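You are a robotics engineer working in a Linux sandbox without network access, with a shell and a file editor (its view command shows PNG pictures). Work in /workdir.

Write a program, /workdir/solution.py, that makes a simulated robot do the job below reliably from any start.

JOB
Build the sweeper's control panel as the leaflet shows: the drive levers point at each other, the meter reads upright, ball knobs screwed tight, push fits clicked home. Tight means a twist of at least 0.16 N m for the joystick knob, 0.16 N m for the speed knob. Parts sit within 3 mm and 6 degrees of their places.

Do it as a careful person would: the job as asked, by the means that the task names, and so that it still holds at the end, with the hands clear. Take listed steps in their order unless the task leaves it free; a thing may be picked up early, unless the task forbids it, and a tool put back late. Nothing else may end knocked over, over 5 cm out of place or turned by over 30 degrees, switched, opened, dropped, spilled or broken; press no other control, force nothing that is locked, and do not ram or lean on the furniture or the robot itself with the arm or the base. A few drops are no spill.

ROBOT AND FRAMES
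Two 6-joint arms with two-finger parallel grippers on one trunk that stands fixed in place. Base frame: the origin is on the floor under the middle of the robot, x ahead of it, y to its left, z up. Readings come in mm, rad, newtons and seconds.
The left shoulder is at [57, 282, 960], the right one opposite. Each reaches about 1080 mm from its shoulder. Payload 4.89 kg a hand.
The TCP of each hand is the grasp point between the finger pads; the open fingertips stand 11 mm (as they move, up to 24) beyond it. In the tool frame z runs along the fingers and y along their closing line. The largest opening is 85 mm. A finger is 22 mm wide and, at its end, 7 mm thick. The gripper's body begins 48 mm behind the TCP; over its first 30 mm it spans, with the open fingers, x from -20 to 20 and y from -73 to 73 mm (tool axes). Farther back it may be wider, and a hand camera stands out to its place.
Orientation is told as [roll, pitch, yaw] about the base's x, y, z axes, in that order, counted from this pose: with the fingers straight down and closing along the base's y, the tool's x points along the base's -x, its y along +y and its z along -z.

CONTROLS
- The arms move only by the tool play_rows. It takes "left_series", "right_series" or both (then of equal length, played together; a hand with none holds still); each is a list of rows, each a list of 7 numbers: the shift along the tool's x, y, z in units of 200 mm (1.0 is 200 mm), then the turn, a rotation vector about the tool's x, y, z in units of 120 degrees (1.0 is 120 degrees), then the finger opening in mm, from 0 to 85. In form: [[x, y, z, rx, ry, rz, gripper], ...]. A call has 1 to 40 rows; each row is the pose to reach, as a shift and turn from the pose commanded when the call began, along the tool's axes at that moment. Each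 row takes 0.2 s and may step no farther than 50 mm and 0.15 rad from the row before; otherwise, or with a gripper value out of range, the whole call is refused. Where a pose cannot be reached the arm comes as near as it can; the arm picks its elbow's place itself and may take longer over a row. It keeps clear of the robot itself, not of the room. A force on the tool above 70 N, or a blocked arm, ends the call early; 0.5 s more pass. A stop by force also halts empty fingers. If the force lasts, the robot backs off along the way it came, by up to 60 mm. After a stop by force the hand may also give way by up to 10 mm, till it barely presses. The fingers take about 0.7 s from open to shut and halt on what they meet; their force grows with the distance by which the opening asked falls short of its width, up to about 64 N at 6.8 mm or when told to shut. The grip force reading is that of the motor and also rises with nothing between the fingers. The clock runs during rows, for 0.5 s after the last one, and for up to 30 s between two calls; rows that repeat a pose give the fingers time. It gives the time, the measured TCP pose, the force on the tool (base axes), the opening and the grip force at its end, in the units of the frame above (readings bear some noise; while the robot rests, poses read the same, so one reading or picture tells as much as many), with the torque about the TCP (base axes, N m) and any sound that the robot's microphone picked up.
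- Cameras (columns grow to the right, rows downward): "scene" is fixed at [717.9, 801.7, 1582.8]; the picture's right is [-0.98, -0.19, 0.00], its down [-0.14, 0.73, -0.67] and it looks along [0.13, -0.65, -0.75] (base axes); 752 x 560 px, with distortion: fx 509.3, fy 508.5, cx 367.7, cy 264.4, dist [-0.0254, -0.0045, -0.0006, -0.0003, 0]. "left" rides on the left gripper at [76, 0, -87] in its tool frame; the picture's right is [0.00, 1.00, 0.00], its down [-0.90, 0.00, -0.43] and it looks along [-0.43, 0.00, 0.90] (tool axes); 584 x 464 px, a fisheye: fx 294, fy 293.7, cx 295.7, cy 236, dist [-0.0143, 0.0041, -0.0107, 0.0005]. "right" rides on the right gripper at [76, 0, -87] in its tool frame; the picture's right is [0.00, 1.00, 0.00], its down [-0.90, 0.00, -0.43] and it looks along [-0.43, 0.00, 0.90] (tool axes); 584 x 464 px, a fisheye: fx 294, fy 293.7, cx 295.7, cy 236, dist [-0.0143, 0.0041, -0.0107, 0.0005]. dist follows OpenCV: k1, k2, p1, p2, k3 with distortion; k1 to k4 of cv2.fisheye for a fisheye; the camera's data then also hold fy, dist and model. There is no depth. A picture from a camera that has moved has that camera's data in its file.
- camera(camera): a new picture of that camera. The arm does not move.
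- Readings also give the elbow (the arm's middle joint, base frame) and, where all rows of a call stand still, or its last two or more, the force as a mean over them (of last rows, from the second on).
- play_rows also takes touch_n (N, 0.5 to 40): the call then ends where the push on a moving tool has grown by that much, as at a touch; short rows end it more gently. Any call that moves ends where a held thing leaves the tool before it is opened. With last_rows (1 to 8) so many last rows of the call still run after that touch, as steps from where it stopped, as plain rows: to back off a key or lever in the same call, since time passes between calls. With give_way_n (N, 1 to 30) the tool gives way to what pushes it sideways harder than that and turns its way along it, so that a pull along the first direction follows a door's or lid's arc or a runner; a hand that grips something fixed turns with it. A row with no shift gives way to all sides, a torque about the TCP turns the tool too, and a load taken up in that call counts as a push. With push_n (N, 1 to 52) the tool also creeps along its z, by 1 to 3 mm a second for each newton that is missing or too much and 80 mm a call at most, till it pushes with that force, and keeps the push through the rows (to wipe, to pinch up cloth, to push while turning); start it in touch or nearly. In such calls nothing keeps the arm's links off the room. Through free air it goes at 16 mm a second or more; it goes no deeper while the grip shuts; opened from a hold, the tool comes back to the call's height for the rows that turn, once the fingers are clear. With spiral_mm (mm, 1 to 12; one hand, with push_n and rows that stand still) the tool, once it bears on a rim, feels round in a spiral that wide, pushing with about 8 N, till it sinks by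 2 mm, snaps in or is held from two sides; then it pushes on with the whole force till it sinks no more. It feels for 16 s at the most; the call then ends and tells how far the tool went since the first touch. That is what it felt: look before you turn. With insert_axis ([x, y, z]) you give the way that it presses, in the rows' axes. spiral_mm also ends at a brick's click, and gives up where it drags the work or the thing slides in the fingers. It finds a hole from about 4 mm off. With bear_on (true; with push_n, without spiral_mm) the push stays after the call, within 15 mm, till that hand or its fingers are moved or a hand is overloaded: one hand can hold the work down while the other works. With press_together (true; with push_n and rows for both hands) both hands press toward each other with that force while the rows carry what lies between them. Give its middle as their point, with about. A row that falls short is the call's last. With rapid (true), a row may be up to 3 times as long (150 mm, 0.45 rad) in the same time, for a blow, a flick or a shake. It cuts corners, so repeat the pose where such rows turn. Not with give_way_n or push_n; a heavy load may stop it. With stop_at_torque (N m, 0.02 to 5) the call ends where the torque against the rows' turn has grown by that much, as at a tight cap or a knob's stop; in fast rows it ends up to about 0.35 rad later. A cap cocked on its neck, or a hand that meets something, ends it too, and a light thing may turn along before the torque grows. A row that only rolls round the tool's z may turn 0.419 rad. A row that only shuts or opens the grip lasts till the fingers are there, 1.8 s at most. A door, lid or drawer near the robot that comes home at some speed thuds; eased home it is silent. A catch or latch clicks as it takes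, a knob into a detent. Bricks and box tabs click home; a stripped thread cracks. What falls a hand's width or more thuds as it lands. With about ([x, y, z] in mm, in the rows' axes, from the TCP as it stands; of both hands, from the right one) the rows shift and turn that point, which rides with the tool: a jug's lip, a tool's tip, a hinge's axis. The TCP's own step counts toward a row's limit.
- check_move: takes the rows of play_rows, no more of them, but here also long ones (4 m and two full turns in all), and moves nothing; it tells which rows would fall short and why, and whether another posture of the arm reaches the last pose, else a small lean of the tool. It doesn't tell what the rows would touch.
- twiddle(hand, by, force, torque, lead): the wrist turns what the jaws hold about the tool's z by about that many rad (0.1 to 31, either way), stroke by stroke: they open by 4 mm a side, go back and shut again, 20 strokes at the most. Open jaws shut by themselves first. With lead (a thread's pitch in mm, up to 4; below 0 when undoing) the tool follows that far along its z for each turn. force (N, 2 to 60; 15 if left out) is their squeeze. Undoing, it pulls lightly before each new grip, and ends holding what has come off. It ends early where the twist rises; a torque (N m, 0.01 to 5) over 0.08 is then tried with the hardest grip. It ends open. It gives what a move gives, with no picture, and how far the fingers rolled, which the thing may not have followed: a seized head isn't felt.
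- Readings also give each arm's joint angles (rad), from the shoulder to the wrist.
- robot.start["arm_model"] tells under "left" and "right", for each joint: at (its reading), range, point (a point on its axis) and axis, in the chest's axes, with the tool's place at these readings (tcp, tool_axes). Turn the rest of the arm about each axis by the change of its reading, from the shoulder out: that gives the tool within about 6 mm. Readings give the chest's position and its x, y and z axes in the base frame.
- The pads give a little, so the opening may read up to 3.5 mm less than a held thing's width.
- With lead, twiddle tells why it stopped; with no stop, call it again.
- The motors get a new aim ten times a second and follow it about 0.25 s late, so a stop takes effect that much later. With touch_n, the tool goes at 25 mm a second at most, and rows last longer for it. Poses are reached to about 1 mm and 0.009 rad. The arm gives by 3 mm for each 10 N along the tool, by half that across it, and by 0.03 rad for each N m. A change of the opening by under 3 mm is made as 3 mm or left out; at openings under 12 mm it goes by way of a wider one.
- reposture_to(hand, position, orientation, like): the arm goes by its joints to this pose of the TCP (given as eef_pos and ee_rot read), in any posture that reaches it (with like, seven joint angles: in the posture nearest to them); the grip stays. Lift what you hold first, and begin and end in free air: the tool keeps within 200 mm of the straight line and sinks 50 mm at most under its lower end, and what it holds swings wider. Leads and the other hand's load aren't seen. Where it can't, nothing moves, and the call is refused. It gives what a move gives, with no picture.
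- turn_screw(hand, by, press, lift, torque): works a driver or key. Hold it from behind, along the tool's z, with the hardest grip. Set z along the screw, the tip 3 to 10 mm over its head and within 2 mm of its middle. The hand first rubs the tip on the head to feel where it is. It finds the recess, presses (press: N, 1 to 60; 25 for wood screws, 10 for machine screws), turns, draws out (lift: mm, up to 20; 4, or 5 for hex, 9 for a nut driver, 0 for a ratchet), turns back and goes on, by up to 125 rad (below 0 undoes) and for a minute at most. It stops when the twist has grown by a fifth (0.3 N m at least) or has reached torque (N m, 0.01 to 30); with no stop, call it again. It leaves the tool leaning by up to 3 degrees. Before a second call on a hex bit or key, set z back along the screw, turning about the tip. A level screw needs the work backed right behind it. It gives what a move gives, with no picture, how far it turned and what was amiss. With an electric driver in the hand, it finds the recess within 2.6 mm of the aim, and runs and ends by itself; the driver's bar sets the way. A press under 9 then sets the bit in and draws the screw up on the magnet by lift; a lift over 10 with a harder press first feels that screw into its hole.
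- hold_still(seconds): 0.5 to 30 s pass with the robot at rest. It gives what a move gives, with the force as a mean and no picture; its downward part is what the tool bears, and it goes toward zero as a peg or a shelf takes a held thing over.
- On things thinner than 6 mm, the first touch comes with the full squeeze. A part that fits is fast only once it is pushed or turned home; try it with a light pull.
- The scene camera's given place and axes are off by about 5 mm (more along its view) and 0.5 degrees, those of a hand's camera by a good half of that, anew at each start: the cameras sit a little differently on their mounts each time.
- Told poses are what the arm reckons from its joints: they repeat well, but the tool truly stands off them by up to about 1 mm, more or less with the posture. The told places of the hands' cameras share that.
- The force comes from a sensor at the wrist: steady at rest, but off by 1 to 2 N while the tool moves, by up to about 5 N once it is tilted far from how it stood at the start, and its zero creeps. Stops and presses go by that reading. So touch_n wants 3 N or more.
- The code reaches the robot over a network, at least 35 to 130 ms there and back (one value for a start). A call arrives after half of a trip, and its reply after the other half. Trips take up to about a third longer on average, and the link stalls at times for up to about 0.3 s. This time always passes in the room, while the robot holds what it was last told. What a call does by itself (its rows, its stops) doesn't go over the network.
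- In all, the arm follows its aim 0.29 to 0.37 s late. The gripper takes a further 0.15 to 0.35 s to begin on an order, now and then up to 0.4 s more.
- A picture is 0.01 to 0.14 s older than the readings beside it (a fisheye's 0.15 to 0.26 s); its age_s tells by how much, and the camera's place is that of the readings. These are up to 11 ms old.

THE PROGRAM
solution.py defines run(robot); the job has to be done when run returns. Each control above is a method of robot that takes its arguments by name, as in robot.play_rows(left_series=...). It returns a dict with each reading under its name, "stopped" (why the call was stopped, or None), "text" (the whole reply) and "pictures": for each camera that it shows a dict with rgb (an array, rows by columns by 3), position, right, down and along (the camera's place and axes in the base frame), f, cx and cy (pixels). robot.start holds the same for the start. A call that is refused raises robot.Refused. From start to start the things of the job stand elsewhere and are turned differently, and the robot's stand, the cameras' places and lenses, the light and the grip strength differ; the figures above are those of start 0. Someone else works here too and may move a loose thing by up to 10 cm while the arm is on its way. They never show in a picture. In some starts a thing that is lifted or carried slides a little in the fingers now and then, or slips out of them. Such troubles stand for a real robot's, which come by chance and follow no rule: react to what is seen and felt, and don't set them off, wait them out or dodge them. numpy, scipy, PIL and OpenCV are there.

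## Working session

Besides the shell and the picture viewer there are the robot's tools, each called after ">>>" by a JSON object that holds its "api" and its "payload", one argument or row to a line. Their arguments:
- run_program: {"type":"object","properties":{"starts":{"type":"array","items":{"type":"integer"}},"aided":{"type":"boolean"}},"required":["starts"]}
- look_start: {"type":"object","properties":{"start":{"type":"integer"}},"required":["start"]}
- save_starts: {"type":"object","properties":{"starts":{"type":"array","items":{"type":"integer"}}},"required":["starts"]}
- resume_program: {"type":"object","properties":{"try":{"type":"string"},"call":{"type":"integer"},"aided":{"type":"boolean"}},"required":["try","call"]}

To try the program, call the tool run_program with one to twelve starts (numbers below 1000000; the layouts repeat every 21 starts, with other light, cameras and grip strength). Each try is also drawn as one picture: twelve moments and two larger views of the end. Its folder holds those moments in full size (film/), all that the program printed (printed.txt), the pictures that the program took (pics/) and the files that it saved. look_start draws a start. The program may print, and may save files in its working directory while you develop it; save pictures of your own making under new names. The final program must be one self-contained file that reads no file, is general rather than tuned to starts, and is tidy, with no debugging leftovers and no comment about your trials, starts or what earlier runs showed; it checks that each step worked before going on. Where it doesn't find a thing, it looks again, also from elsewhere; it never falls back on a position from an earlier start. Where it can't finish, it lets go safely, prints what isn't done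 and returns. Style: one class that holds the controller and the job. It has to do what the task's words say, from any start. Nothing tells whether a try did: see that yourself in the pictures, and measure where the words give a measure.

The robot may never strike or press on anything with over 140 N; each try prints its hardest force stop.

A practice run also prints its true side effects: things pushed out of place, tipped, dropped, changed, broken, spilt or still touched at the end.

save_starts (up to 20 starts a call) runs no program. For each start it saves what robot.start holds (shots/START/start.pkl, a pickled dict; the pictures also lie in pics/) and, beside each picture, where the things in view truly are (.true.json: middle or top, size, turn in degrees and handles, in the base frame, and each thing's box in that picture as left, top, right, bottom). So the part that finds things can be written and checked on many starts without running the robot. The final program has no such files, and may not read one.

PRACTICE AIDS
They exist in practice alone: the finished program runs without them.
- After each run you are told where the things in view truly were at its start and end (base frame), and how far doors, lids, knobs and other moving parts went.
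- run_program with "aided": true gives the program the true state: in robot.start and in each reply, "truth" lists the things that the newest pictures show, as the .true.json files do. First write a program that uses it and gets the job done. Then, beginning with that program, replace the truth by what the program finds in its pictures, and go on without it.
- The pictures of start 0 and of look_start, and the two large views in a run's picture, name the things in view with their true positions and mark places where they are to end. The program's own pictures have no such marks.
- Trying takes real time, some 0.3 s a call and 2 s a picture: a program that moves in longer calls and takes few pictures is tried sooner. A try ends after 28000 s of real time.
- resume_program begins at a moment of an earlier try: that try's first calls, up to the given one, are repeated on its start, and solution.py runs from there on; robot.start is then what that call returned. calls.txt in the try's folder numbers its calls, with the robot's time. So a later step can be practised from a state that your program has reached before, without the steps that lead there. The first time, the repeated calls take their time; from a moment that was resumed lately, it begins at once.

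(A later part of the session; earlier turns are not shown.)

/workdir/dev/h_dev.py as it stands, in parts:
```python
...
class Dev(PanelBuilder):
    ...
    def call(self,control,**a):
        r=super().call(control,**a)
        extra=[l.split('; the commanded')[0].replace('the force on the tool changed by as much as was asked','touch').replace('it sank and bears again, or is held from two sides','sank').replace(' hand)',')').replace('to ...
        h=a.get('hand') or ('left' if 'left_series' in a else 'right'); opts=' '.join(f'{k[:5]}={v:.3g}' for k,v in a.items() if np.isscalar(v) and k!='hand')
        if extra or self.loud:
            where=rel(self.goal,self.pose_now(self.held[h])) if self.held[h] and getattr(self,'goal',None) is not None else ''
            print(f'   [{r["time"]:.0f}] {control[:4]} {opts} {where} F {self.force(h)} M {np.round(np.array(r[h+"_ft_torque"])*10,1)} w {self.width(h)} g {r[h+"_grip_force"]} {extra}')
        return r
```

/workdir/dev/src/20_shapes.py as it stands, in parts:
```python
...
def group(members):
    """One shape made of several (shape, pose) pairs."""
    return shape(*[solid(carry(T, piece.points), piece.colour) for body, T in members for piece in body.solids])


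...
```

```bash
cd /workdir; sed -n '/== power outlet/,$p' runs/010_start34/printed.txt | grep -v '^ *$' | grep -v 'play  .*\[\]$' | sed -e 's/ M \[[^]]*\]//; s/stopped in row [0-9]* //; s/   */ /g' | cut -c1-210; grep -h -B3 TROUBLE runs/010_start3[356]/printed.txt | cut -c1-200
```

```text
== power outlet 177
 [182] play F [-0.1 -0.2 0.4] w 49.6 g 0.1 ['stops so far: 1, the hardest at 70 N']
 measure v26 d=[ 0.1 -0.3 0. 0. 0. 0. ] seen 110 s 0.71 a 0.94
 [184] play touch=8 F [0. 0. 0.5] w 49.6 g 0.0 ['stops so far: 1, the hardest at 70 N']
 [186] play F [ 0.3 -0.2 0.5] w 34.9 g 34.8 ['stops so far: 1, the hardest at 70 N']
 [187] play touch=20 F [ 0.3 -0.3 -0.6] w 34.9 g 34.9 ['stops so far: 1, the hardest at 70 N']
 picked tilt 0 w 34.9 34
 [193] play F [ 0.1 -0.4 0.1] w 34.9 g 35.3 ['stops so far: 1, the hardest at 70 N']
 inhand v27 d=[-0.9 0.8 0.4 0.6 0.2 0. ] seen 122 s 0.76 a 1.00
 panel d=[ 0.2 -1.2 0. ] yaw 0.1 seen 310 s 0.94
 [195] play [ 0.2 0. 28.3 -0. -0.4 -0.1] F [ 0.1 -0.4 0.3] w 34.9 g 35.0 ['stops so far: 1, the hardest at 70 N']
 [197] play touch=5 [-0.2 0.1 1.8 -0.1 0.2 -0.1] F [ 0.4 -0.5 0.8] w 34.9 g 35.1 ['stops so far: 1, the hardest at 70 N', '(right): touch']
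 [205] play push_=45 spira=4 [-0.3 0.8 -1.5 -0.4 0.3 0.6] F [-1.7 -0.5 2.9] w 34.9 g 35.1 ['the right went: [0.8, 0.4, -3.2]', 'stops so far: 1, the hardest at 70 N', '(right): sank']
 [208] play F [ 0. -0.6 0.2] w 43.7 g 0.0 ['heard: snap', 'stops so far: 1, the hardest at 70 N']
 [210] play touch=12 F [ 0.5 -0.4 -0.1] w 43.7 g 0.0 ['stops so far: 1, the hardest at 70 N']
 after v28 d=[-0.4 0.4 1.2 0.1 0.2 0.6] seen 82 s 0.79 a 0.00
== ignition key 210
 [215] play F [ 0.3 -0.6 0.5] w 22.9 g 0.0 ['stops so far: 1, the hardest at 70 N']
 measure v29 d=[1.1 0.8 0. 0.3 0.1 0.9] seen 42 s 0.59 a 0.99
 [216] play F [-0.2 -0.3 0.6] w 22.9 g 0.1 ['stops so far: 1, the hardest at 70 N']
 [217] play F [ 0.2 -0.1 0.1] w 22.9 g 0.0 ['stops so far: 1, the hardest at 70 N']
 [220] play touch=8 F [ 0.5 -0.4 0.2] w 22.9 g 0.0 ['stops so far: 1, the hardest at 70 N']
 [221] play F [0.1 0. 0.1] w 22.9 g 0.0 ['stops so far: 1, the hardest at 70 N']
 [223] play F [ 0.1 -0.2 0.2] w 8.0 g 39.1 ['stops so far: 1, the hardest at 70 N']
 [225] play touch=20 F [ 0.4 -0.3 -0.4] w 8.0 g 38.7 ['stops so far: 1, the hardest at 70 N']
 picked tilt 1 w 8.0 6.5
 [229] play F [ 0.4 -0.8 0.2] w 8.0 g 38.8 ['stops so far: 1, the hardest at 70 N']
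 inhand v30 d=[-0.4 0. 0. -0. 0.1 -0. ] seen 6 s 0.71 a 0.91
 panel d=[ 0. -0.8 0. ] yaw -0.1 seen 281 s 0.96
 [231] play [ 0.2 -0.3 21.3 0.1 -0.1 0.1] F [ 0. -0.4 0.5] w 8.0 g 38.8 ['stops so far: 1, the hardest at 70 N']
 [232] play touch=5 [-0.4 -0.4 12.8 0.1 -0.1 0.1] F [-0.2 -0.3 -0.2] w 8.0 g 38.8 ['stops so far: 1, the hardest at 70 N', '(right): touch']
 [237] play push_=45 spira=4 [-0.8 -0.1 0.2 -0.4 0.7 0.2] F [-3. -1.8 4.7] w 8.0 g 39.3 ['the right went: [0.2, -0.2, -5.1]', 'heard: snap', 'stops so far: 1, the hardest at 70 N', '(right): sank']
 [239] play F [ 0.5 -0.4 0.7] w 15.5 g 0.0 ['stops so far: 1, the hardest at 70 N']
 [241] play touch=12 F [ 0.6 -0.8 -0.4] w 15.5 g 0.2 ['stops so far: 1, the hardest at 70 N']
 after v31 d=[-0.8 -0.4 0.1 -0.3 0.8 0.3] seen 47 s 0.63 a 0.00
== outlet cover 241
 [248] play F [ 0.1 -0.4 0.8] w 45.6 g 0.1 ['stops so far: 1, the hardest at 70 N']
 measure v32 d=[-0.1 0.2 0. 0. 0. 0. ] seen 62 s 0.86 a 0.99
 [250] play touch=8 F [ 0.1 -0.4 0.5] w 45.6 g 0.2 ['stops so far: 1, the hardest at 70 N']
 [252] play F [-0.1 0.1 0.7] w 29.6 g 37.6 ['stops so far: 1, the hardest at 70 N']
 [254] play touch=20 F [ 0. -0.5 -0.2] w 29.6 g 37.5 ['stops so far: 1, the hardest at 70 N']
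 picked tilt 0 w 29.6 30
 [260] play F [ 0.3 -0.3 0. ] w 30.9 g 39.2 ['stops so far: 1, the hardest at 70 N']
 inhand v33 d=[-0.2 0.5 0.1 0.1 -0. -0. ] seen 43 s 0.52 a 0.50
 panel d=[ 0.1 -1.1 0. ] yaw 0.1 seen 289 s 0.97
 [261] play [ 0.3 0.3 14.7 0. -0. 0.1] F [ 0.4 -0.1 0.5] w 30.9 g 38.8 ['stops so far: 1, the hardest at 70 N']
 [263] play touch=5 [ 0.3 0.1 2.3 -0.1 -0. 0.1] F [ 0.1 -0.3 1.4] w 30.9 g 38.8 ['stops so far: 1, the hardest at 70 N', '(right): touch']
 [270] play push_=45 spira=4 [ 0.6 0.3 1.1 0.6 -0.3 0.9] F [-1.8 -1.8 4. ] w 30.9 g 39.3 ['the right went: [-0.5, -0.3, -1.1]', 'heard: snap', 'stops so far: 1, the hardest at 70 N', '(right): sank']
 [272] play F [ 0.2 -0.2 0.2] w 39.7 g 0.1 ['stops so far: 1, the hardest at 70 N']
 [274] play touch=12 F [ 0.3 0.1 -0.5] w 39.7 g 0.0 ['stops so far: 1, the hardest at 70 N']
 after v34 d=[-0.1 -0. 2.3 0.6 -0.4 0.9] seen 63 s 0.84 a 0.00
== joystick boot 274
 [281] play F [ 0.2 -0.6 0.7] w 36.3 g 0.1 ['stops so far: 1, the hardest at 70 N']
 measure v35 d=[0.3 1.3 0. 0. 0. 0. ] seen 89 s 0.87 a 1.00
 [282] play F [-0.1 -0.7 0.5] w 36.3 g 0.0 ['stops so far: 1, the hardest at 70 N']
 [284] play touch=8 F [ 0.1 -0.2 0.5] w 36.3 g 0.1 ['stops so far: 1, the hardest at 70 N']
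 [287] play F [ 0.4 -0.4 0.4] w 18.5 g 27.9 ['stops so far: 1, the hardest at 70 N']
 [288] play touch=20 F [ 0.1 -0.2 -0.5] w 18.5 g 27.8 ['stops so far: 1, the hardest at 70 N']
 picked tilt 0 w 18.5 21
 [292] play F [ 0.2 -0.4 0.1] w 18.5 g 27.7 ['stops so far: 1, the hardest at 70 N']
 inhand v36 d=[-0.2 -0.5 0. -0.3 0.1 0. ] seen 82 s 0.23 a 0.99
 panel d=[0.2 0.4 0. ] yaw 0.0 seen 315 s 0.98
 [294] play [ 0. -0.2 103.6 -0.2 -0.4 0.4] F [ 0.2 -0.2 0.1] w 18.5 g 27.8 ['stops so far: 1, the hardest at 70 N']
 [296] play touch=5 [ 0.3 -0.3 76.2 -0.3 -0.4 0.3] F [ 0.2 -0.7 -0.6] w 23.9 g 38.9 ['stops so far: 1, the hardest at 70 N', '(right): touch']
 [306] play push_=45 spira=4 [ 1.7 1.5 2.1 -0.4 -0.5 -0.1] F [-1.3 0.1 12.7] w 23.1 g 39.2 ['the right went: [1.7, -0.1, -51.9]', 'stops so far: 1, the hardest at 70 N']
 [308] play F [-0.2 -0.2 0.4] w 30.4 g 0.1 ['stops so far: 1, the hardest at 70 N']
 [310] play touch=12 F [ 0.2 -0.3 -0.5] w 30.4 g 0.1 ['stops so far: 1, the hardest at 70 N']
 after v37 d=[ 0.3 1.6 1.1 -0.3 -0.1 -0.1] seen 68 s 0.67 a 0.00
== left seal 310
 [314] play F [ 0.3 0. -0.3] w 85.3 g 0.1 ['stops so far: 1, the hardest at 70 N']
 [317] play F [-0.2 0.1 -0.5] w 58.4 g 0.0 ['stops so far: 1, the hardest at 70 N']
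 measure v38 d=[-0.3 0.6 0. 0. 0. 0. ] seen 152 s 0.93 a 0.98
 [319] play touch=8 F [ 0.3 -0.3 -0.5] w 58.4 g 0.1 ['stops so far: 1, the hardest at 70 N']
 [320] play F [ 0. -0.3 -0.3] w 58.4 g 0.1 ['stops so far: 1, the hardest at 70 N']
 [322] play F [-0.7 -0.1 -0.1] w 58.4 g 0.1 ['stops so far: 1, the hardest at 70 N']
 [324] play F [-0.8 -0.2 0. ] w 38.9 g 21.9 ['stops so far: 1, the hardest at 70 N']
 [325] play touch=20 F [-0.3 -0.2 -0.6] w 38.9 g 21.7 ['stops so far: 1, the hardest at 70 N']
 picked tilt 0 w 38.9 42
 [329] play F [-0.4 -0.7 -0.1] w 38.9 g 21.7 ['stops so far: 1, the hardest at 70 N']
 inhand v39 d=[-0.4 0. 0.2 0.7 -0.2 -0.2] seen 206 s 0.66 a 0.96
 panel d=[0.1 0.3 0. ] yaw -0.0 seen 277 s 0.88
 [330] play [-0.1 -0.3 12.9 -0.4 -0. -0.2] F [ 0.1 -0.5 -0.4] w 38.9 g 22.1 ['stops so far: 1, the hardest at 70 N']
 [332] play touch=5 [-0.5 -0.2 6.2 -0.2 0.2 -0.2] F [ 0.3 0. -0.9] w 41.6 g 30.9 ['stops so far: 1, the hardest at 70 N', '(left): touch']
 [349] play push_=45 spira=4 [-0.8 -0.5 -1. -0.3 -0. -1.3] F [5. 0.9 5.3] w 42.0 g 39.0 ['the left went: [-0.2, 0.3, -0.8]', 'stops so far: 1, the hardest at 70 N']
 [352] play F [-0.6 -1.2 -0.7] w 50.8 g 0.1 ['stops so far: 1, the hardest at 70 N']
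 [354] play touch=12 F [-0.2 -0.7 -0.6] w 50.8 g 0.1 ['stops so far: 1, the hardest at 70 N']
 after v40 d=[ 0.3 -0.8 0.7 -0.2 -0. -0.6] seen 153 s 0.97 a 0.00
== right seal 354
 [358] play F [-0.4 -0.7 0.1] w 73.5 g 0.0 ['stops so far: 1, the hardest at 70 N']
 measure v41 d=[0.6 0.2 0. 0. 0. 0.4] seen 153 s 0.84 a 0.98
 [360] play F [-0.2 -1. -0.8] w 73.5 g 0.1 ['stops so far: 1, the hardest at 70 N']
 [362] play touch=8 F [ 0.1 -0.6 0. ] w 73.5 g 0.1 ['stops so far: 1, the hardest at 70 N']
 [363] play F [ 0.2 -0.4 0.1] w 73.5 g 0.1 ['stops so far: 1, the hardest at 70 N']
 [364] play F [ 0.4 -0.5 -0.2] w 73.5 g 0.0 ['stops so far: 1, the hardest at 70 N']
 [367] play F [-1.1 0. 3.7] w 54.0 g 21.9 ['stops so far: 1, the hardest at 70 N']
 [368] play touch=20 F [ 0.2 -0.4 -0.5] w 54.0 g 20.5 ['stops so far: 1, the hardest at 70 N']
 picked tilt 0 w 54.0 57.5
 [372] play F [ 0.6 -1.1 -0.2] w 54.0 g 20.8 ['stops so far: 1, the hardest at 70 N']
 inhand v42 d=[-0.4 0.7 0.2 0.1 -0.6 -0.1] seen 218 s 0.65 a 0.98
 panel d=[ 0.6 -0.3 -0. ] yaw -0.2 seen 266 s 0.85
 [374] play [-0.2 0.2 13.3 0.3 -0.1 0. ] F [ 0.3 -1. -0.9] w 54.0 g 21.2 ['stops so far: 1, the hardest at 70 N']
 [375] play touch=5 [ 0.1 -0.1 7.3 0.3 -0.1 0. ] F [ 0.1 -0.3 -0.1] w 54.0 g 21.5 ['stops so far: 1, the hardest at 70 N', '(left): touch']
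 [381] play push_=45 spira=4 [ 0.6 0.7 -1.4 -0.4 -0.8 -0.6] F [-1.3 1.3 4.4] w 58.0 g 39.7 ['the left went: [0.8, -0.5, -8.5]', 'stops so far: 1, the hardest at 70 N', '(left): sank']
 [383] play F [ 0. -0.7 0. ] w 66.8 g 0.0 ['stops so far: 1, the hardest at 70 N']
 [385] play touch=12 F [-0.2 -0.5 -1. ] w 66.8 g 0.1 ['stops so far: 1, the hardest at 70 N']
 after v43 d=[ 0.3 0. 1. -0.4 -0. -0.5] seen 153 s 0.98 a 0.00
== speed knob 385
 [390] play F [ 0.2 -0.6 -0.3] w 85.3 g 0.0 ['stops so far: 1, the hardest at 70 N']
 [394] play F [-0.3 -0.3 0.1] w 45.1 g 0.1 ['stops so far: 1, the hardest at 70 N']
 measure v44 d=[-0.1 0.4 0. 0. 0. 0. ] seen 56 s 0.97 a 0.98
 [397] play touch=8 F [ 0.2 -0.7 0.6] w 45.1 g 0.0 ['stops so far: 1, the hardest at 70 N']
 [399] play F [ 0.2 -0.4 0.6] w 29.2 g 38.6 ['stops so far: 1, the hardest at 70 N']
 [401] play touch=20 F [ 0.6 -0.4 -0.8] w 29.2 g 38.1 ['stops so far: 1, the hardest at 70 N']
 picked tilt 0 w 29.2 29
 [404] play F [ 0.1 -0.2 0.1] w 29.2 g 38.2 ['stops so far: 1, the hardest at 70 N']
 inhand v45 d=[-0.3 0.1 0.1 0. 0. 0. ] seen 41 s 0.42 a 0.72
 panel d=[-0.5 0.1 0. ] yaw -0.0 seen 264 s 0.96
 [405] play [ 0.1 0.3 20.2 0.1 0. 0. ] F [-0.1 -0.2 0. ] w 29.2 g 38.1 ['stops so far: 1, the hardest at 70 N']
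 [407] play touch=5 [ 1. 0. 8.1 -0.3 -0.1 0. ] F [ 0. -0.6 1.6] w 29.2 g 38.3 ['stops so far: 1, the hardest at 70 N', '(right): touch']
 [412] play push_=8 spira=3 [ 0.9 -0. 8.1 -0.4 -0.2 0. ] F [-0.7 -1.3 2.2] w 29.2 g 38.3 ['the right went: [0.1, 0.0, 0.0]', 'stops so far: 1, the hardest at 70 N', '(right): sank']
 [481] twid by=25 force=25 torqu=0.25 lead=1.25 [ 1.6 -1.1 6. -0.1 -0.9 -149.8] F [ 0.1 0. -0.2] w 42.8 g 0.0 ['stops so far: 1, the hardest at 70 N', 'fingers rolled: 18.326', 'strokes: 7']
 [483] play F [-0.1 -0.2 -0.4] w 37.6 g 0.0 ['stops so far: 1, the hardest at 70 N']
 [486] play touch=12 F [-0.1 -0.3 -0.4] w 37.6 g 0.2 ['stops so far: 1, the hardest at 70 N']
 after v48 d=[ 0.9 -1. 4.6 -0.2 -0.9 -149.8] seen 55 s 0.47 a 0.00
== joystick knob 486
 [491] play F [-0.1 0.4 0.1] w 49.6 g 0.1 ['stops so far: 1, the hardest at 70 N']
 measure v49 d=[-0.2 0. 0. 0. 0. 0. ] seen 63 s 0.97 a 0.94
 [494] play touch=8 F [ 0.2 -0.1 0. ] w 49.6 g 0.0 ['stops so far: 1, the hardest at 70 N']
 [496] play F [ 0.1 -0.2 0.2] w 34.9 g 31.8 ['stops so far: 1, the hardest at 70 N']
 [497] play touch=20 F [ 0.1 0. -0.8] w 34.9 g 32.5 ['stops so far: 1, the hardest at 70 N']
 picked tilt 0 w 34.9 33.5
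 [501] play F [ 0.2 -0.1 -0.2] w 34.9 g 32.3 ['stops so far: 1, the hardest at 70 N']
 inhand v50 d=[-0.5 0.4 0.1 -0. -0. 0. ] seen 53 s 0.56 a 0.99
 panel d=[ 0.2 -0. 0. ] yaw -0.0 seen 280 s 0.98
 [502] play [ 0.4 -0.1 19.6 0.3 -0. -0.3] F [-0.1 -0.4 0.1] w 34.9 g 31.9 ['stops so far: 1, the hardest at 70 N']
 [504] play touch=5 [ 0.5 0.3 8.7 0.3 -0. -0.3] F [ 0.3 -0.4 0.5] w 34.9 g 32.2 ['stops so far: 1, the hardest at 70 N', '(right): touch']
 [509] play push_=8 spira=3 [ 0.4 0.1 8.7 -0.2 -0. 0.5] F [-1.5 -0.4 0.5] w 34.9 g 32.4 ['the right went: [0.2, 0.0, -0.1]', 'stops so far: 1, the hardest at 70 N', '(right): sank']
 [579] twid by=25 force=25 torqu=0.25 lead=1.25 [ 1.4 -0. 7. -0.5 0.7 -159.3] F [-0.7 -0.2 0. ] w 51.2 g 0.0 ['stops so far: 1, the hardest at 70 N', 'fingers rolled: 18.5', 'strokes: 7']
 [581] play F [-0.4 -0.1 0.1] w 42.0 g 0.1 ['stops so far: 1, the hardest at 70 N']
 [583] play touch=12 F [ 0. -0.3 -0.9] w 42.0 g 0.0 ['stops so far: 1, the hardest at 70 N']
 after v53 d=[ 0.3 0.5 6.4 -0.5 0.7 -159.3] seen 63 s 0.84 a 0.00
== brake handle 583
 [589] play F [-0.8 -0.1 -0.5] w 60.1 g 0.1 ['stops so far: 1, the hardest at 70 N']
 [591] play F [-1.1 0.3 -0.6] w 60.1 g 0.0 ['stops so far: 1, the hardest at 70 N']
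 measure v54 d=[-0.5 0.8 0. 0. 0. 1.2] seen 79 s 0.77 a 0.95
 [592] play F [-1.1 -0.1 -0.4] w 60.1 g 0.1 ['stops so far: 1, the hardest at 70 N']
 [594] play touch=8 F [-1. 0.1 0.1] w 60.1 g 0.1 ['stops so far: 1, the hardest at 70 N']
 [596] play F [-1.1 0. 0.3] w 46.0 g 38.5 ['stops so far: 1, the hardest at 70 N']
 TROUBLE the fingers closed to 46 mm on it
 [598] play F [-1.3 0.2 0. ] w 55.6 g 0.0 ['stops so far: 1, the hardest at 70 N']
 [599] play F [-0.7 0.4 -0.3] w 55.6 g 0.0 ['stops so far: 1, the hardest at 70 N']
== broom knob 599
 [602] play F [-0.1 -0.1 -0.1] w 46.8 g 0.0 ['stops so far: 1, the hardest at 70 N']
 measure v55 d=[-0.1 0.7 0. 0. 0. 0. ] seen 64 s 0.93 a 1.00
 [604] play touch=8 F [-0.6 -0.1 0.4] w 46.8 g 0.1 ['stops so far: 1, the hardest at 70 N']
 [606] play F [-0.9 -0.4 0.5] w 31.5 g 32.1 ['stops so far: 1, the hardest at 70 N']
 [607] play touch=20 F [-0.7 -0.4 -0.5] w 31.5 g 33.0 ['stops so far: 1, the hardest at 70 N']
 picked tilt 0 w 31.5 31
 [611] play F [-0.3 -0.2 -0.2] w 31.5 g 32.5 ['stops so far: 1, the hardest at 70 N']
 inhand v56 d=[-0.4 1.3 0.1 0.2 0.1 -0. ] seen 49 s 0.85 a 0.99
 panel d=[-0.3 0.3 0. ] yaw -0.1 seen 170 s 0.97
 [612] play [ 0.2 -0.3 19.2 -0. -0.2 0.2] F [-0.6 -0.3 0.1] w 31.5 g 32.2 ['stops so far: 1, the hardest at 70 N']
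 [614] play touch=5 [ 0.3 0.1 2.2 0. -0.1 0.2] F [ 0.1 -0.3 1.9] w 31.5 g 32.5 ['stops so far: 1, the hardest at 70 N', '(right): touch']
 [622] play push_=45 spira=4 [ 0.2 0. 0.8 -0.5 0.4 -0.4] F [-4.5 -0.6 3.5] w 31.5 g 32.5 ['the right went: [0.3, -0.2, -1.3]', 'heard: snap', 'stops so far: 1, the hardest at 70 N', '(right): sank']
 [625] play F [-0.6 -0.3 0. ] w 39.9 g 0.0 ['stops so far: 1, the hardest at 70 N']
 [627] play touch=12 F [-0.4 -0.5 -0.5] w 39.9 g 0.1 ['stops so far: 1, the hardest at 70 N']
 after v57 d=[-0.3 -0.1 1.2 -0.4 0.3 -0.4] seen 65 s 0.95 a 0.00
== right drive lever 627
 [631] play F [ 0. 0.3 -0.1] w 85.3 g 0.1 ['stops so far: 1, the hardest at 70 N']
 [635] play F [ 0.8 -0.7 -0.6] w 36.8 g 0.1 ['stops so far: 1, the hardest at 70 N']
 measure v58 d=[ 1.1 -0.5 0. -0.1 -0.6 0.1] seen 215 s 0.91 a 1.00
 [636] play F [ 0.5 -0.3 -0.7] w 36.8 g 0.1 ['stops so far: 1, the hardest at 70 N']
 [640] play touch=8 F [ 0.8 -0.8 0.1] w 36.8 g 0.1 ['stops so far: 1, the hardest at 70 N']
 [641] play F [ 2. -0.3 0.4] w 21.2 g 38.5 ['stops so far: 1, the hardest at 70 N']
 [644] play touch=20 F [ 0.3 -0.6 -2.7] w 21.2 g 38.9 ['stops so far: 1, the hardest at 70 N']
 picked tilt 1 w 21.2 20
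 [650] play F [ 0.6 -0.3 -2.7] w 21.2 g 39.3 ['stops so far: 1, the hardest at 70 N']
 [652] play F [ 0.7 -0.7 -1.9] w 21.2 g 39.0 ['stops so far: 1, the hardest at 70 N']
 inhand v59 d=[-3.3 -0. 0.6 0.1 0.2 0.1] seen 220 s 0.84 a 1.00
 panel d=[ 0.2 -0.7 0. ] yaw -0.1 seen 262 s 0.96
 [653] play [ 0.8 -0.1 38.2 -0.1 -0.3 0. ] F [ 0.5 -0.3 -2.3] w 21.2 g 38.4 ['stops so far: 1, the hardest at 70 N']
 [655] play touch=5 [-0.4 -0.5 26.5 -0.1 -0. 0. ] F [ 1.3 -2. -2. ] w 21.2 g 38.5 ['stops so far: 1, the hardest at 70 N', '(left): touch']
 [674] play push_=45 spira=4 [-0.1 -0.8 -6.3 -0.4 -1.9 1.2] F [ 6.4 12.2 5.8] w 21.2 g 38.8 ['the left went: [-0.2, -3.1, 0.0]', 'stops so far: 1, the hardest at 70 N']
 [677] play F [ 0.2 -0.1 -0.7] w 28.3 g 0.0 ['stops so far: 1, the hardest at 70 N']
 [680] play touch=12 F [ 0.4 -0.5 -0.7] w 28.3 g 0.2 ['stops so far: 1, the hardest at 70 N']
 after v60 d=[ 1.7 0.4 -9.2 -0.2 -0.9 0.1] seen 205 s 0.81 a 0.00
== left drive lever 680
 [687] play F [ 0.8 -0.6 -0.8] w 36.8 g 0.1 ['stops so far: 1, the hardest at 70 N']
 [689] play F [ 0.5 -0.3 -0.7] w 36.3 g 0.3 ['stops so far: 1, the hardest at 70 N']
 measure v61 d=[ 1.3 -0.2 0. 0.2 -0.6 0.1] seen 215 s 0.90 a 1.00
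 [690] play F [ 0.2 -0.4 -0.3] w 36.3 g 0.1 ['stops so far: 1, the hardest at 70 N']
 [694] play touch=8 F [ 0.8 -0.3 -0.1] w 36.3 g 0.0 ['stops so far: 1, the hardest at 70 N']
 [695] play F [0.8 0.1 0. ] w 21.2 g 38.7 ['stops so far: 1, the hardest at 70 N']
 [698] play touch=20 F [ 0.2 -0.7 -3. ] w 21.2 g 38.5 ['stops so far: 1, the hardest at 70 N']
 picked tilt 2 w 21.2 20
 [702] play F [ 0.6 0. -2.7] w 21.2 g 38.5 ['stops so far: 1, the hardest at 70 N']
 inhand v62 d=[-1.6 -0.4 0.6 0.4 0. 0. ] seen 224 s 0.90 a 1.00
 panel d=[ 0.3 -0.2 0. ] yaw -0.1 seen 224 s 0.92
 [703] play [ 0.2 0.5 38.2 0. -0.2 -0. ] F [ 0.7 -0.5 -2. ] w 21.2 g 38.4 ['stops so far: 1, the hardest at 70 N']
 [706] play touch=5 [-0.2 -0.1 -6.1 0. -0.2 -0. ] F [0.3 0.4 0.2] w 21.2 g 39.1 ['stops so far: 1, the hardest at 70 N', '(left): touch']
 [724] play push_=45 spira=4 [-0.9 0.3 -6.2 0.1 -0.8 -0.2] F [-0.4 -8.2 5.3] w 21.2 g 38.7 ['the left went: [0.5, 1.8, 0.1]', 'stops so far: 1, the hardest at 70 N']
 [727] play F [ 0.4 -0.2 -0.3] w 28.3 g 0.1 ['stops so far: 1, the hardest at 70 N']
 [730] play touch=12 F [ 0.2 -0.3 -1.1] w 28.3 g 0.1 ['stops so far: 1, the hardest at 70 N']
 after v63 d=[ 1.8 0.3 -9.5 0.1 -0.6 -0. ] seen 212 s 0.83 a 0.00
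== hand rest 730
 [736] play F [-0.3 -0.4 -0.4] w 33.6 g 0.1 ['stops so far: 1, the hardest at 70 N']
 [738] play F [ 0.4 -0.5 0.1] w 33.6 g 0.0 ['stops so far: 1, the hardest at 70 N']
 measure v64 d=[ 0.6 -0.3 0. -0.4 0.3 0.1] seen 165 s 0.85 a 0.97
 [739] play F [-0.2 -0.5 -0.6] w 33.6 g 0.1 ['stops so far: 1, the hardest at 70 N']
 [740] play F [ 0. -0.9 -1. ] w 33.6 g 0.1 ['stops so far: 1, the hardest at 70 N']
 [743] play touch=8 F [ 0.3 -0.2 -0.2] w 33.6 g 0.0 ['stops so far: 1, the hardest at 70 N']
 [744] play F [-0.2 -0.1 -0.2] w 33.6 g 0.1 ['stops so far: 1, the hardest at 70 N']
 [746] play F [-0.2 -0.1 0. ] w 18.9 g 32.2 ['stops so far: 1, the hardest at 70 N']
 [748] play touch=20 F [-0.1 -0.3 -2.3] w 18.9 g 32.1 ['stops so far: 1, the hardest at 70 N']
 picked tilt 10 w 18.9 18
 [756] play F [ 0.3 0.2 -2. ] w 18.9 g 32.4 ['stops so far: 1, the hardest at 70 N']
 inhand v65 d=[-0.2 -0.1 0.4 -0. -0.1 -0.3] seen 162 s 0.79 a 1.00
 panel d=[ 0.1 -0.9 0. ] yaw -0.1 seen 166 s 0.96
 [758] play [-0.1 -0.3 35.9 0.1 0.1 -0.2] F [ 0.2 0. -1.6] w 18.9 g 32.5 ['stops so far: 1, the hardest at 70 N']
 [760] play touch=5 [ 0.2 -0.6 4. -0.3 -0.1 0.1] F [1.3 0. 0.3] w 18.9 g 31.9 ['stops so far: 1, the hardest at 70 N', '(left): touch']
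 [772] play push_=45 spira=4 [-0.9 2.5 1.6 1. 0.4 -0.3] F [0.3 0.8 1.6] w 18.9 g 32.3 ['the left went: [0.6, 0.2, -2.2]', 'heard: snap', 'stops so far: 1, the hardest at 70 N', '(left): sank']
 [774] play F [-0.3 -0.5 -1. ] w 27.5 g 0.1 ['stops so far: 1, the hardest at 70 N']
 [777] play touch=12 F [ 0.2 -0.4 -0.7] w 27.5 g 0.0 ['stops so far: 1, the hardest at 70 N']
 after v66 d=[-0.2 1.5 2.4 0.7 0.7 -0.3] seen 156 s 0.87 a 0.00
== back grab bar 777
 [783] play F [ 0. -1.1 -0.9] w 85.3 g 0.0 ['stops so far: 1, the hardest at 70 N']
 [788] play F [-1.5 0.4 -0.9] w 35.7 g 0.1 ['stops so far: 1, the hardest at 70 N']
 measure v67 d=[ 0.9 0.1 0. -0.1 -0.9 -0.2] seen 206 s 0.86 a 0.97
 [789] play F [-1.8 -0.1 -0.7] w 35.7 g 0.1 ['stops so far: 1, the hardest at 70 N']
 [791] play touch=8 F [-1.6 -0.1 -0.5] w 35.7 g 0.0 ['stops so far: 1, the hardest at 70 N']
 [793] play F [-1.4 -0.1 0.2] w 21.2 g 37.4 ['stops so far: 1, the hardest at 70 N']
 [796] play touch=20 F [-1.9 0.1 -4.1] w 21.2 g 36.9 ['stops so far: 1, the hardest at 70 N']
 picked tilt 20 w 21.2 20
 [800] play F [-1.6 -0.3 -3.3] w 21.2 g 36.8 ['stops so far: 1, the hardest at 70 N']
 inhand v68 d=[-2.2 1. 1.3 0.8 1. 0.3] seen 178 s 0.79 a 0.98
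 panel d=[-0.5 -1. 0. ] yaw -0.0 seen 139 s 0.95
 [802] play [-0.9 -0.3 36.1 -0. 0.2 -0. ] F [-1.6 0.4 -3.3] w 21.2 g 36.7 ['stops so far: 1, the hardest at 70 N']
 [804] play touch=5 [-0.2 0.5 4.7 0.4 0.1 0.1] F [-2. 0.2 -1.5] w 21.2 g 36.9 ['stops so far: 1, the hardest at 70 N', '(right): touch']
 [813] play push_=45 spira=4 [-0.9 -2.6 3.5 -0.8 0.6 0.4] F [-3.6 -0.5 1.4] w 21.2 g 37.0 ['the right went: [-0.3, -0.3, -1.4]', 'heard: snap', 'stops so far: 1, the hardest at 70 N', '(right): sank']
 [815] play F [-2.2 -0.6 -0.9] w 29.2 g 0.1 ['stops so far: 1, the hardest at 70 N']
 [818] play touch=12 F [-1.6 0. -1. ] w 29.2 g 0.1 ['stops so far: 1, the hardest at 70 N']
 after v69 d=[-0.7 -1.8 5.8 -0.3 0.5 0.2] seen 205 s 0.86 a 0.00
== front grab bar 818
 [822] play F [-2.7 0.1 -0.8] w 36.3 g 0.1 ['stops so far: 1, the hardest at 70 N']
 measure v70 d=[-2. 1.2 0. 0.4 0.1 -0.1] seen 312 s 0.85 a 0.95
 [823] play F [-2.6 0.2 -0.4] w 36.3 g 0.0 ['stops so far: 1, the hardest at 70 N']
 [826] play touch=8 F [-3.2 0.4 -0.7] w 36.3 g 0.0 ['stops so far: 1, the hardest at 70 N']
 [827] play F [-2.9 0.2 -1.2] w 36.3 g 0.2 ['stops so far: 1, the hardest at 70 N']
 [828] play F [-2.6 0.3 -1.1] w 36.3 g 0.0 ['stops so far: 1, the hardest at 70 N']
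 [830] play F [-2.8 0.5 -1. ] w 21.2 g 34.7 ['stops so far: 1, the hardest at 70 N']
 [833] play touch=20 F [-2.1 0.3 -4.8] w 21.2 g 34.8 ['stops so far: 1, the hardest at 70 N']
 picked tilt 45 w 21.2 20
 [839] play F [-2.6 0.1 -3.5] w 21.2 g 34.5 ['stops so far: 1, the hardest at 70 N']
 inhand v71 d=[-1.3 -2.7 0.9 -1. -0.4 -0.7] seen 203 s 0.74 a 0.96
 panel d=[-0.8 -0.5 0. ] yaw -0.1 seen 86 s 0.94
 [841] play [ 0.3 -0.3 36.9 -0.2 0.1 0.3] F [-2.9 0.7 -3.7] w 21.2 g 34.9 ['stops so far: 1, the hardest at 70 N']
 [842] play touch=5 [ 0.6 -0.2 30.4 -0.1 -0.5 0.4] F [-2.7 0.8 -2.5] w 21.2 g 35.0 ['stops so far: 1, the hardest at 70 N', '(right): touch']
 [847] play push_=45 spira=4 [-1.7 2.7 2.9 2. 0.1 0.2] F [-1.5 -1.6 0.9] w 21.2 g 34.7 ['the right went: [-1.7, 0.8, -27.5]', 'heard: snap', 'stops so far: 1, the hardest at 70 N', '(right): sank']
 [849] play F [-2.8 0.1 -0.8] w 29.2 g 0.0 ['stops so far: 1, the hardest at 70 N']
 [852] play touch=12 F [-2.5 0.5 -1.2] w 29.2 g 0.1 ['stops so far: 1, the hardest at 70 N']
 after v72 d=[-0. 1.6 3.6 2. -0.1 -0.5] seen 302 s 0.88 a 0.00
 [853] play F [ 0. -0.7 -0.9] w 85.3 g 0.2 ['stops so far: 1, the hardest at 70 N']
 [858] play F [-0.7 -0.2 -0.6] w 85.3 g 0.0 ['stops so far: 1, the hardest at 70 N']
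.
   after v36 d=[-0.4 -0.3  2.1  0.8 -0.   0.2] seen 65 s 0.69 a 0.00
== joystick boot 310
   measure v37 d=[0.  1.2 0.  0.  0.  0. ] seen 91 s 0.85 a 0.97
   TROUBLE the fingers closed to 12 mm on it
--
   after v53 d=[  -0.     0.3    7.2   -0.1   -0.5 -149.8] seen 65 s 0.89 a 0.00
== brake handle 610
   measure v54 d=[0. 0. 0. 0. 0. 0.] seen 80 s 0.00 a 0.11
   TROUBLE it is not where it was
--
   [616] play   F [ 0.  -0.1  0.3] M [ 0.3  0.  -0.1] w 30.0 g 0.0 ['stops so far: 1, the hardest at 70 N']
   [617] play   F [ 0.  -0.9 -0.4] M [ 1.5 -0.1 -0.2] w 30.0 g 0.0 ['stops so far: 1, the hardest at 70 N']
   [619] play   F [ 0.  -1.  -0.4] M [ 1.7  0.  -0.1] w 18.1 g 43.4 ['stops so far: 1, the hardest at 70 N']
   TROUBLE the fingers closed to 18 mm on it
--
   [602] play touch=8  F [ 0.4  0.7 -0.8] M [-0.5  0.8  0.9] w 29.9 g 0.1 ['stops so far: 1, the hardest at 70 N']
   [603] play   F [ 1.   0.5 -1.2] M [-0.1  1.5  1.2] w 29.9 g 0.1 ['stops so far: 1, the hardest at 70 N']
   [605] play   F [ 1.1  0.4 -1.1] M [0.  1.6 1.3] w 18.0 g 45.3 ['stops so far: 1, the hardest at 70 N']
   TROUBLE the fingers closed to 18 mm on it
```

```bash
cd /workdir; cat > dev/pp.sh <<'E'
#!/bin/bash
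# pp.sh run 'from' 'to'
sed -n "/== $2/,/== $3/p" /workdir/runs/$1/printed.txt | sed -e "s/'stops so far[^']*',\? \?//" | grep -v '^ *$' | grep -v 'play .*  F.*\[\]$' | sed -e 's/ M \[[^]]*\]//; s/stopped in row [0-9]* //; s/   */ /g' | cut -c1-230
E
chmod +x dev/pp.sh; sed -i "s/ and 'joints allow' not in l\]/ and 'joints allow' not in l and 'stops so far' not in l]/" dev/h_dev.py
for s in 34 35 36; do echo "#$s"; awk '/^==/{h=$0} /stops so far/{print h; print p; print; exit} {p=$0}' runs/010_start$s/printed.txt | cut -c1-330; done; dev/pp.sh 010_start34 light meter; dev/pp.sh 010_start33 ignition outlet;  dev/pp.sh 010_start35 ignition outlet
```

```text
#34
== key switch 145
   [163] play touch=5 [ 0.6  0.4  9.5 -0.1 -0.1 -0.1] F [ 0.5 -1.6 -0.6] M [0.1 0.7 0.1] w 31.5 g 32.2 ['stopped in row 7 (right): touch']
   [173] play push_=45 spira=4 [ 0.6  0.5 -1.6 -1.6  0.8  0.6] F [-2.5 -2.4  0.7] M [-0.2  0.4  0.1] w 31.5 g 32.5 ['the right went: [1.1, -0.8, -2.7]', 'heard: snap', 'stops so far: 1, the hardest at 70 N', 'stopped in row 3 (right): the force on the tool passed its limit at 70 N (the readings are from after the stop)']
#35
== key switch 162
   [182] play touch=5 [-0.   0.2  1.4 -0.2  0.1 -0.4] F [-0.4 -0.4  0.3] M [ 1.1 -0.5  0. ] w 31.6 g 37.2 ['stopped in row 8 (right): touch']
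   [190] play push_=45 spira=4 [ 0.1  0.3 -1.8 -0.2 -0.9  0.1] F [ 0.1 -1.1  2.5] M [ 0.4  1.1 -0.3] w 31.6 g 37.0 ['the right went: [0.0, 0.7, -2.7]', 'heard: snap', 'stops so far: 1, the hardest at 70 N', 'stopped in row 3 (right): the force on the tool passed its limit at 70 N (the readings are from after the stop)']
#36
== key switch 160
   [176] play touch=5 [ 0.3 -0.6 19.7 -0.1 -0.   0.2] F [ 0.7  0.  -0.3] M [-0.1  1.   0. ] w 31.7 g 36.6 ['stopped in row 4 (right): touch']
   [185] play push_=45 spira=4 [-0.2  0.2 -1.6 -0.6 -1.1  0.8] F [0.6 0.  1.5] M [-1.1  1.1  0.4] w 31.7 g 36.1 ['the right went: [0.4, 0.7, -2.7]', 'heard: snap', 'stops so far: 1, the hardest at 70 N', 'stopped in row 3 (right): the force on the tool passed its limit at 70 N (the readings are from after the stop)']
== light switch 63
 measure v16 d=[-0. 2.7 0. 0. 0. 0.8] seen 143 s 0.04 a 0.07
 TROUBLE it is not where it was
== meter 79
== ignition key 239
 measure v31 d=[0.5 0.9 0. 1.3 0.1 1.8] seen 32 s 0.78 a 1.00
 picked tilt 1 w 8.0 6.5
 inhand v32 d=[-0.1 0. 0.1 0. 0.1 -0.1] seen 8 s 0.60 a 0.92
 panel d=[ 0.9 -0.5 0. ] yaw 0.0 seen 258 s 0.96
 [263] play touch=5 [ 0.6 -0. 15.3 0. -0. 0.1] F [-0.7 -0.1 1.4] w 8.0 g 66.8 ['(right): touch']
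 [271] play push_=45 spira=4 [ 0.2 -0.9 14.6 1.7 1. -1. ] F [-2.4 -1. 3.8] w 8.0 g 67.1 ['the right went: [-2.0, -0.5, -0.8]', '(right): sank']
 after v33 d=[ 0.3 -0.8 14.6 1.7 1. -1.1] seen 47 s 0.16 a 0.00
== outlet cover 276
== ignition key 223
 measure v31 d=[ 0.1 0.3 -0. -0.2 0.1 -5.6] seen 31 s 0.79 a 0.99
 picked tilt 0 w 8.0 6.5
 inhand v32 d=[ 0.5 0. 0.1 -0. 0.1 0. ] seen 7 s 0.62 a 0.94
 panel d=[ 0.8 -0.6 0. ] yaw 0.1 seen 246 s 0.93
 [246] play [-0.3 -0.6 21.2 -0.2 0. -0.3] F [ 0. 0. -0.4] w 8.0 g 44.0 []
 [247] play touch=5 [-0.6 -0.3 15. 0.2 0.3 0.2] F [ 0.1 -0.7 0.8] w 8.0 g 44.4 ['(right): touch']
 [255] play push_=45 spira=4 [-1.2 -0.1 14.9 0.2 -3.3 -0.5] F [-2.4 -1.3 2.6] w 8.0 g 44.0 ['the right went: [0.2, 3.4, -0.3]', '(right): sank']
 after v33 d=[-1. -0.1 16.6 0.2 -3.3 -0.5] seen 46 s 0.04 a 0.00
== outlet cover 260
```

```bash
cd /workdir; cat > dev/sum1.py <<'E'
import re,sys
rows={}
for r in sys.argv[1:]:
    for sec in open(f'/workdir/runs/{r}/printed.txt').read().split('== ')[1:]:
        name=sec.split('\n')[0].rsplit(' ',1)[0]; out=[]
        for l in sec.split('\n'):
            m=re.search(r'(touch=5|push_=\d+ spira=\d|twid).*?\[\s*(\S+)\s+(\S+)\s+(\S+)\s',l[9:])
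            if m: out.append(m.group(4)+('s' if 'snap' in l else '')+('' if 'sank' in l or 'touch' in l or 'limit' in l else '?'))
            elif 'snap' in l: out.append('S')
            m=re.search(r'after v\d+ d=\[\s*(\S+)\s+(\S+)\s+(\S+)',l)
            if m: out.append('a'+m.group(3))
        rows.setdefault(name,[]).append(' '.join(out).ljust(22))
for k,v in rows.items(): print(k.ljust(18),'|'.join(v))
E
python dev/sum1.py 010_start3{3,4,5,6}; ls runs/004_start0 runs/003_start0 | head -30
```

```text
light switch       18.9 0.1s a0.4        |                      |1.4 0.1s a2.3         |7.9 0.1s a0.7         
meter              1.9 0.2s a-0.1        |1.4 -0.2s a0.2        |1.3 -0.2s a0.         |1.6 0.1s a-0.3        
horn button        1.2 -0.2s a0.1        |1.4 -0.1s a0.3        |1.5 0.s a-0.3         |1.2 -0.2s a-0.2       
key switch         19. -1.6s a0.5        |9.5 -1.6s a-1.        |1.4 -1.8s a0.1        |19.7 -1.6s a-0.2      
power outlet       2. -0.2s a1.3         |1.8 -1.5 S a1.2       |1.6 -1.5 a1.9         |1.6 -1. a1.5          
ignition key       15.3 14.6 a14.6       |12.8 0.2s a0.1        |15. 14.9 a16.6        |1.5s 0.3 a0.9         
outlet cover       2.5 1.1s a2.1         |2.3 1.1s a2.3         |3.3s 1.4s a2.3        |12.1 3.5s a3.         
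joystick boot                            |76.2 2.1? a1.1        |77.7 4.? a1.4         |65.1 65.3? a64.       
left seal          7. -1.8 a1.4          |6.2 -1.? a0.7         |7.3 -0.5 a1.          |7.7 -0.9 a1.          
right seal         7.4 7.? a1.4          |7.3 -1.4 a1.          |7.4 -1.1 a0.9         |7.6 -1. a1.1          
speed knob         8.5 7.9? 6.1? a5.1    |8.1 8.1 6.? a4.6      |10. 8.3 6.2? a5.5     |8.1 8. 4.9? a7.2      
joystick knob      9.1 9.1 7.5? a7.2     |8.7 8.7 7.? a6.4      |9. 9. 6.7? a6.7       |13.3 9.4? 6.5? a8.    
brake handle                             |                      |                      |                      
broom knob         2.5 1.3s a1.4         |2.2 0.8s a1.2         |10.7 1.s a1.7         |2.5 1.4s a1.3         
right drive lever  -6.6 -6.7? a-6.       |26.5 -6.3? a-9.2      |-6.4 -6.3? a-5.1      |6.7 -6.6 a-7.8        
left drive lever   -6.2 -6.2? a-6.6      |-6.1 -6.2? a-9.5      |-6.3 -6.6? a-5.2      |26.9 -6.? a-4.2       
hand rest          4.7 1.4s a2.9         |4. 1.6s a2.4          |27.3 2.? a4.3         |26.8 1.5s a3.5        
back grab bar      5. 3.5s a4.1          |4.7 3.5s a5.8         |25.3 4.4s a5.2        |30.3 3.4s a4.         
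front grab bar     30.2 2.9s a3.5        |30.4 2.9s a3.6        |5.1 3.s a4.           |5.7 2.8? a3.4         
runs/003_start0:
001_left.pkl
002_left.pkl
003_left.pkl
004_scene.pkl
calls.txt
film
film.png
pics
printed.txt
solution.py

runs/004_start0:
001_left.pkl
002_left.pkl
003_left.pkl
004_left.pkl
005_left.pkl
006_left.pkl
007_left.pkl
008_left.pkl
009_left.pkl
calls.txt
film
film.png
pics
printed.txt
solution.py
```

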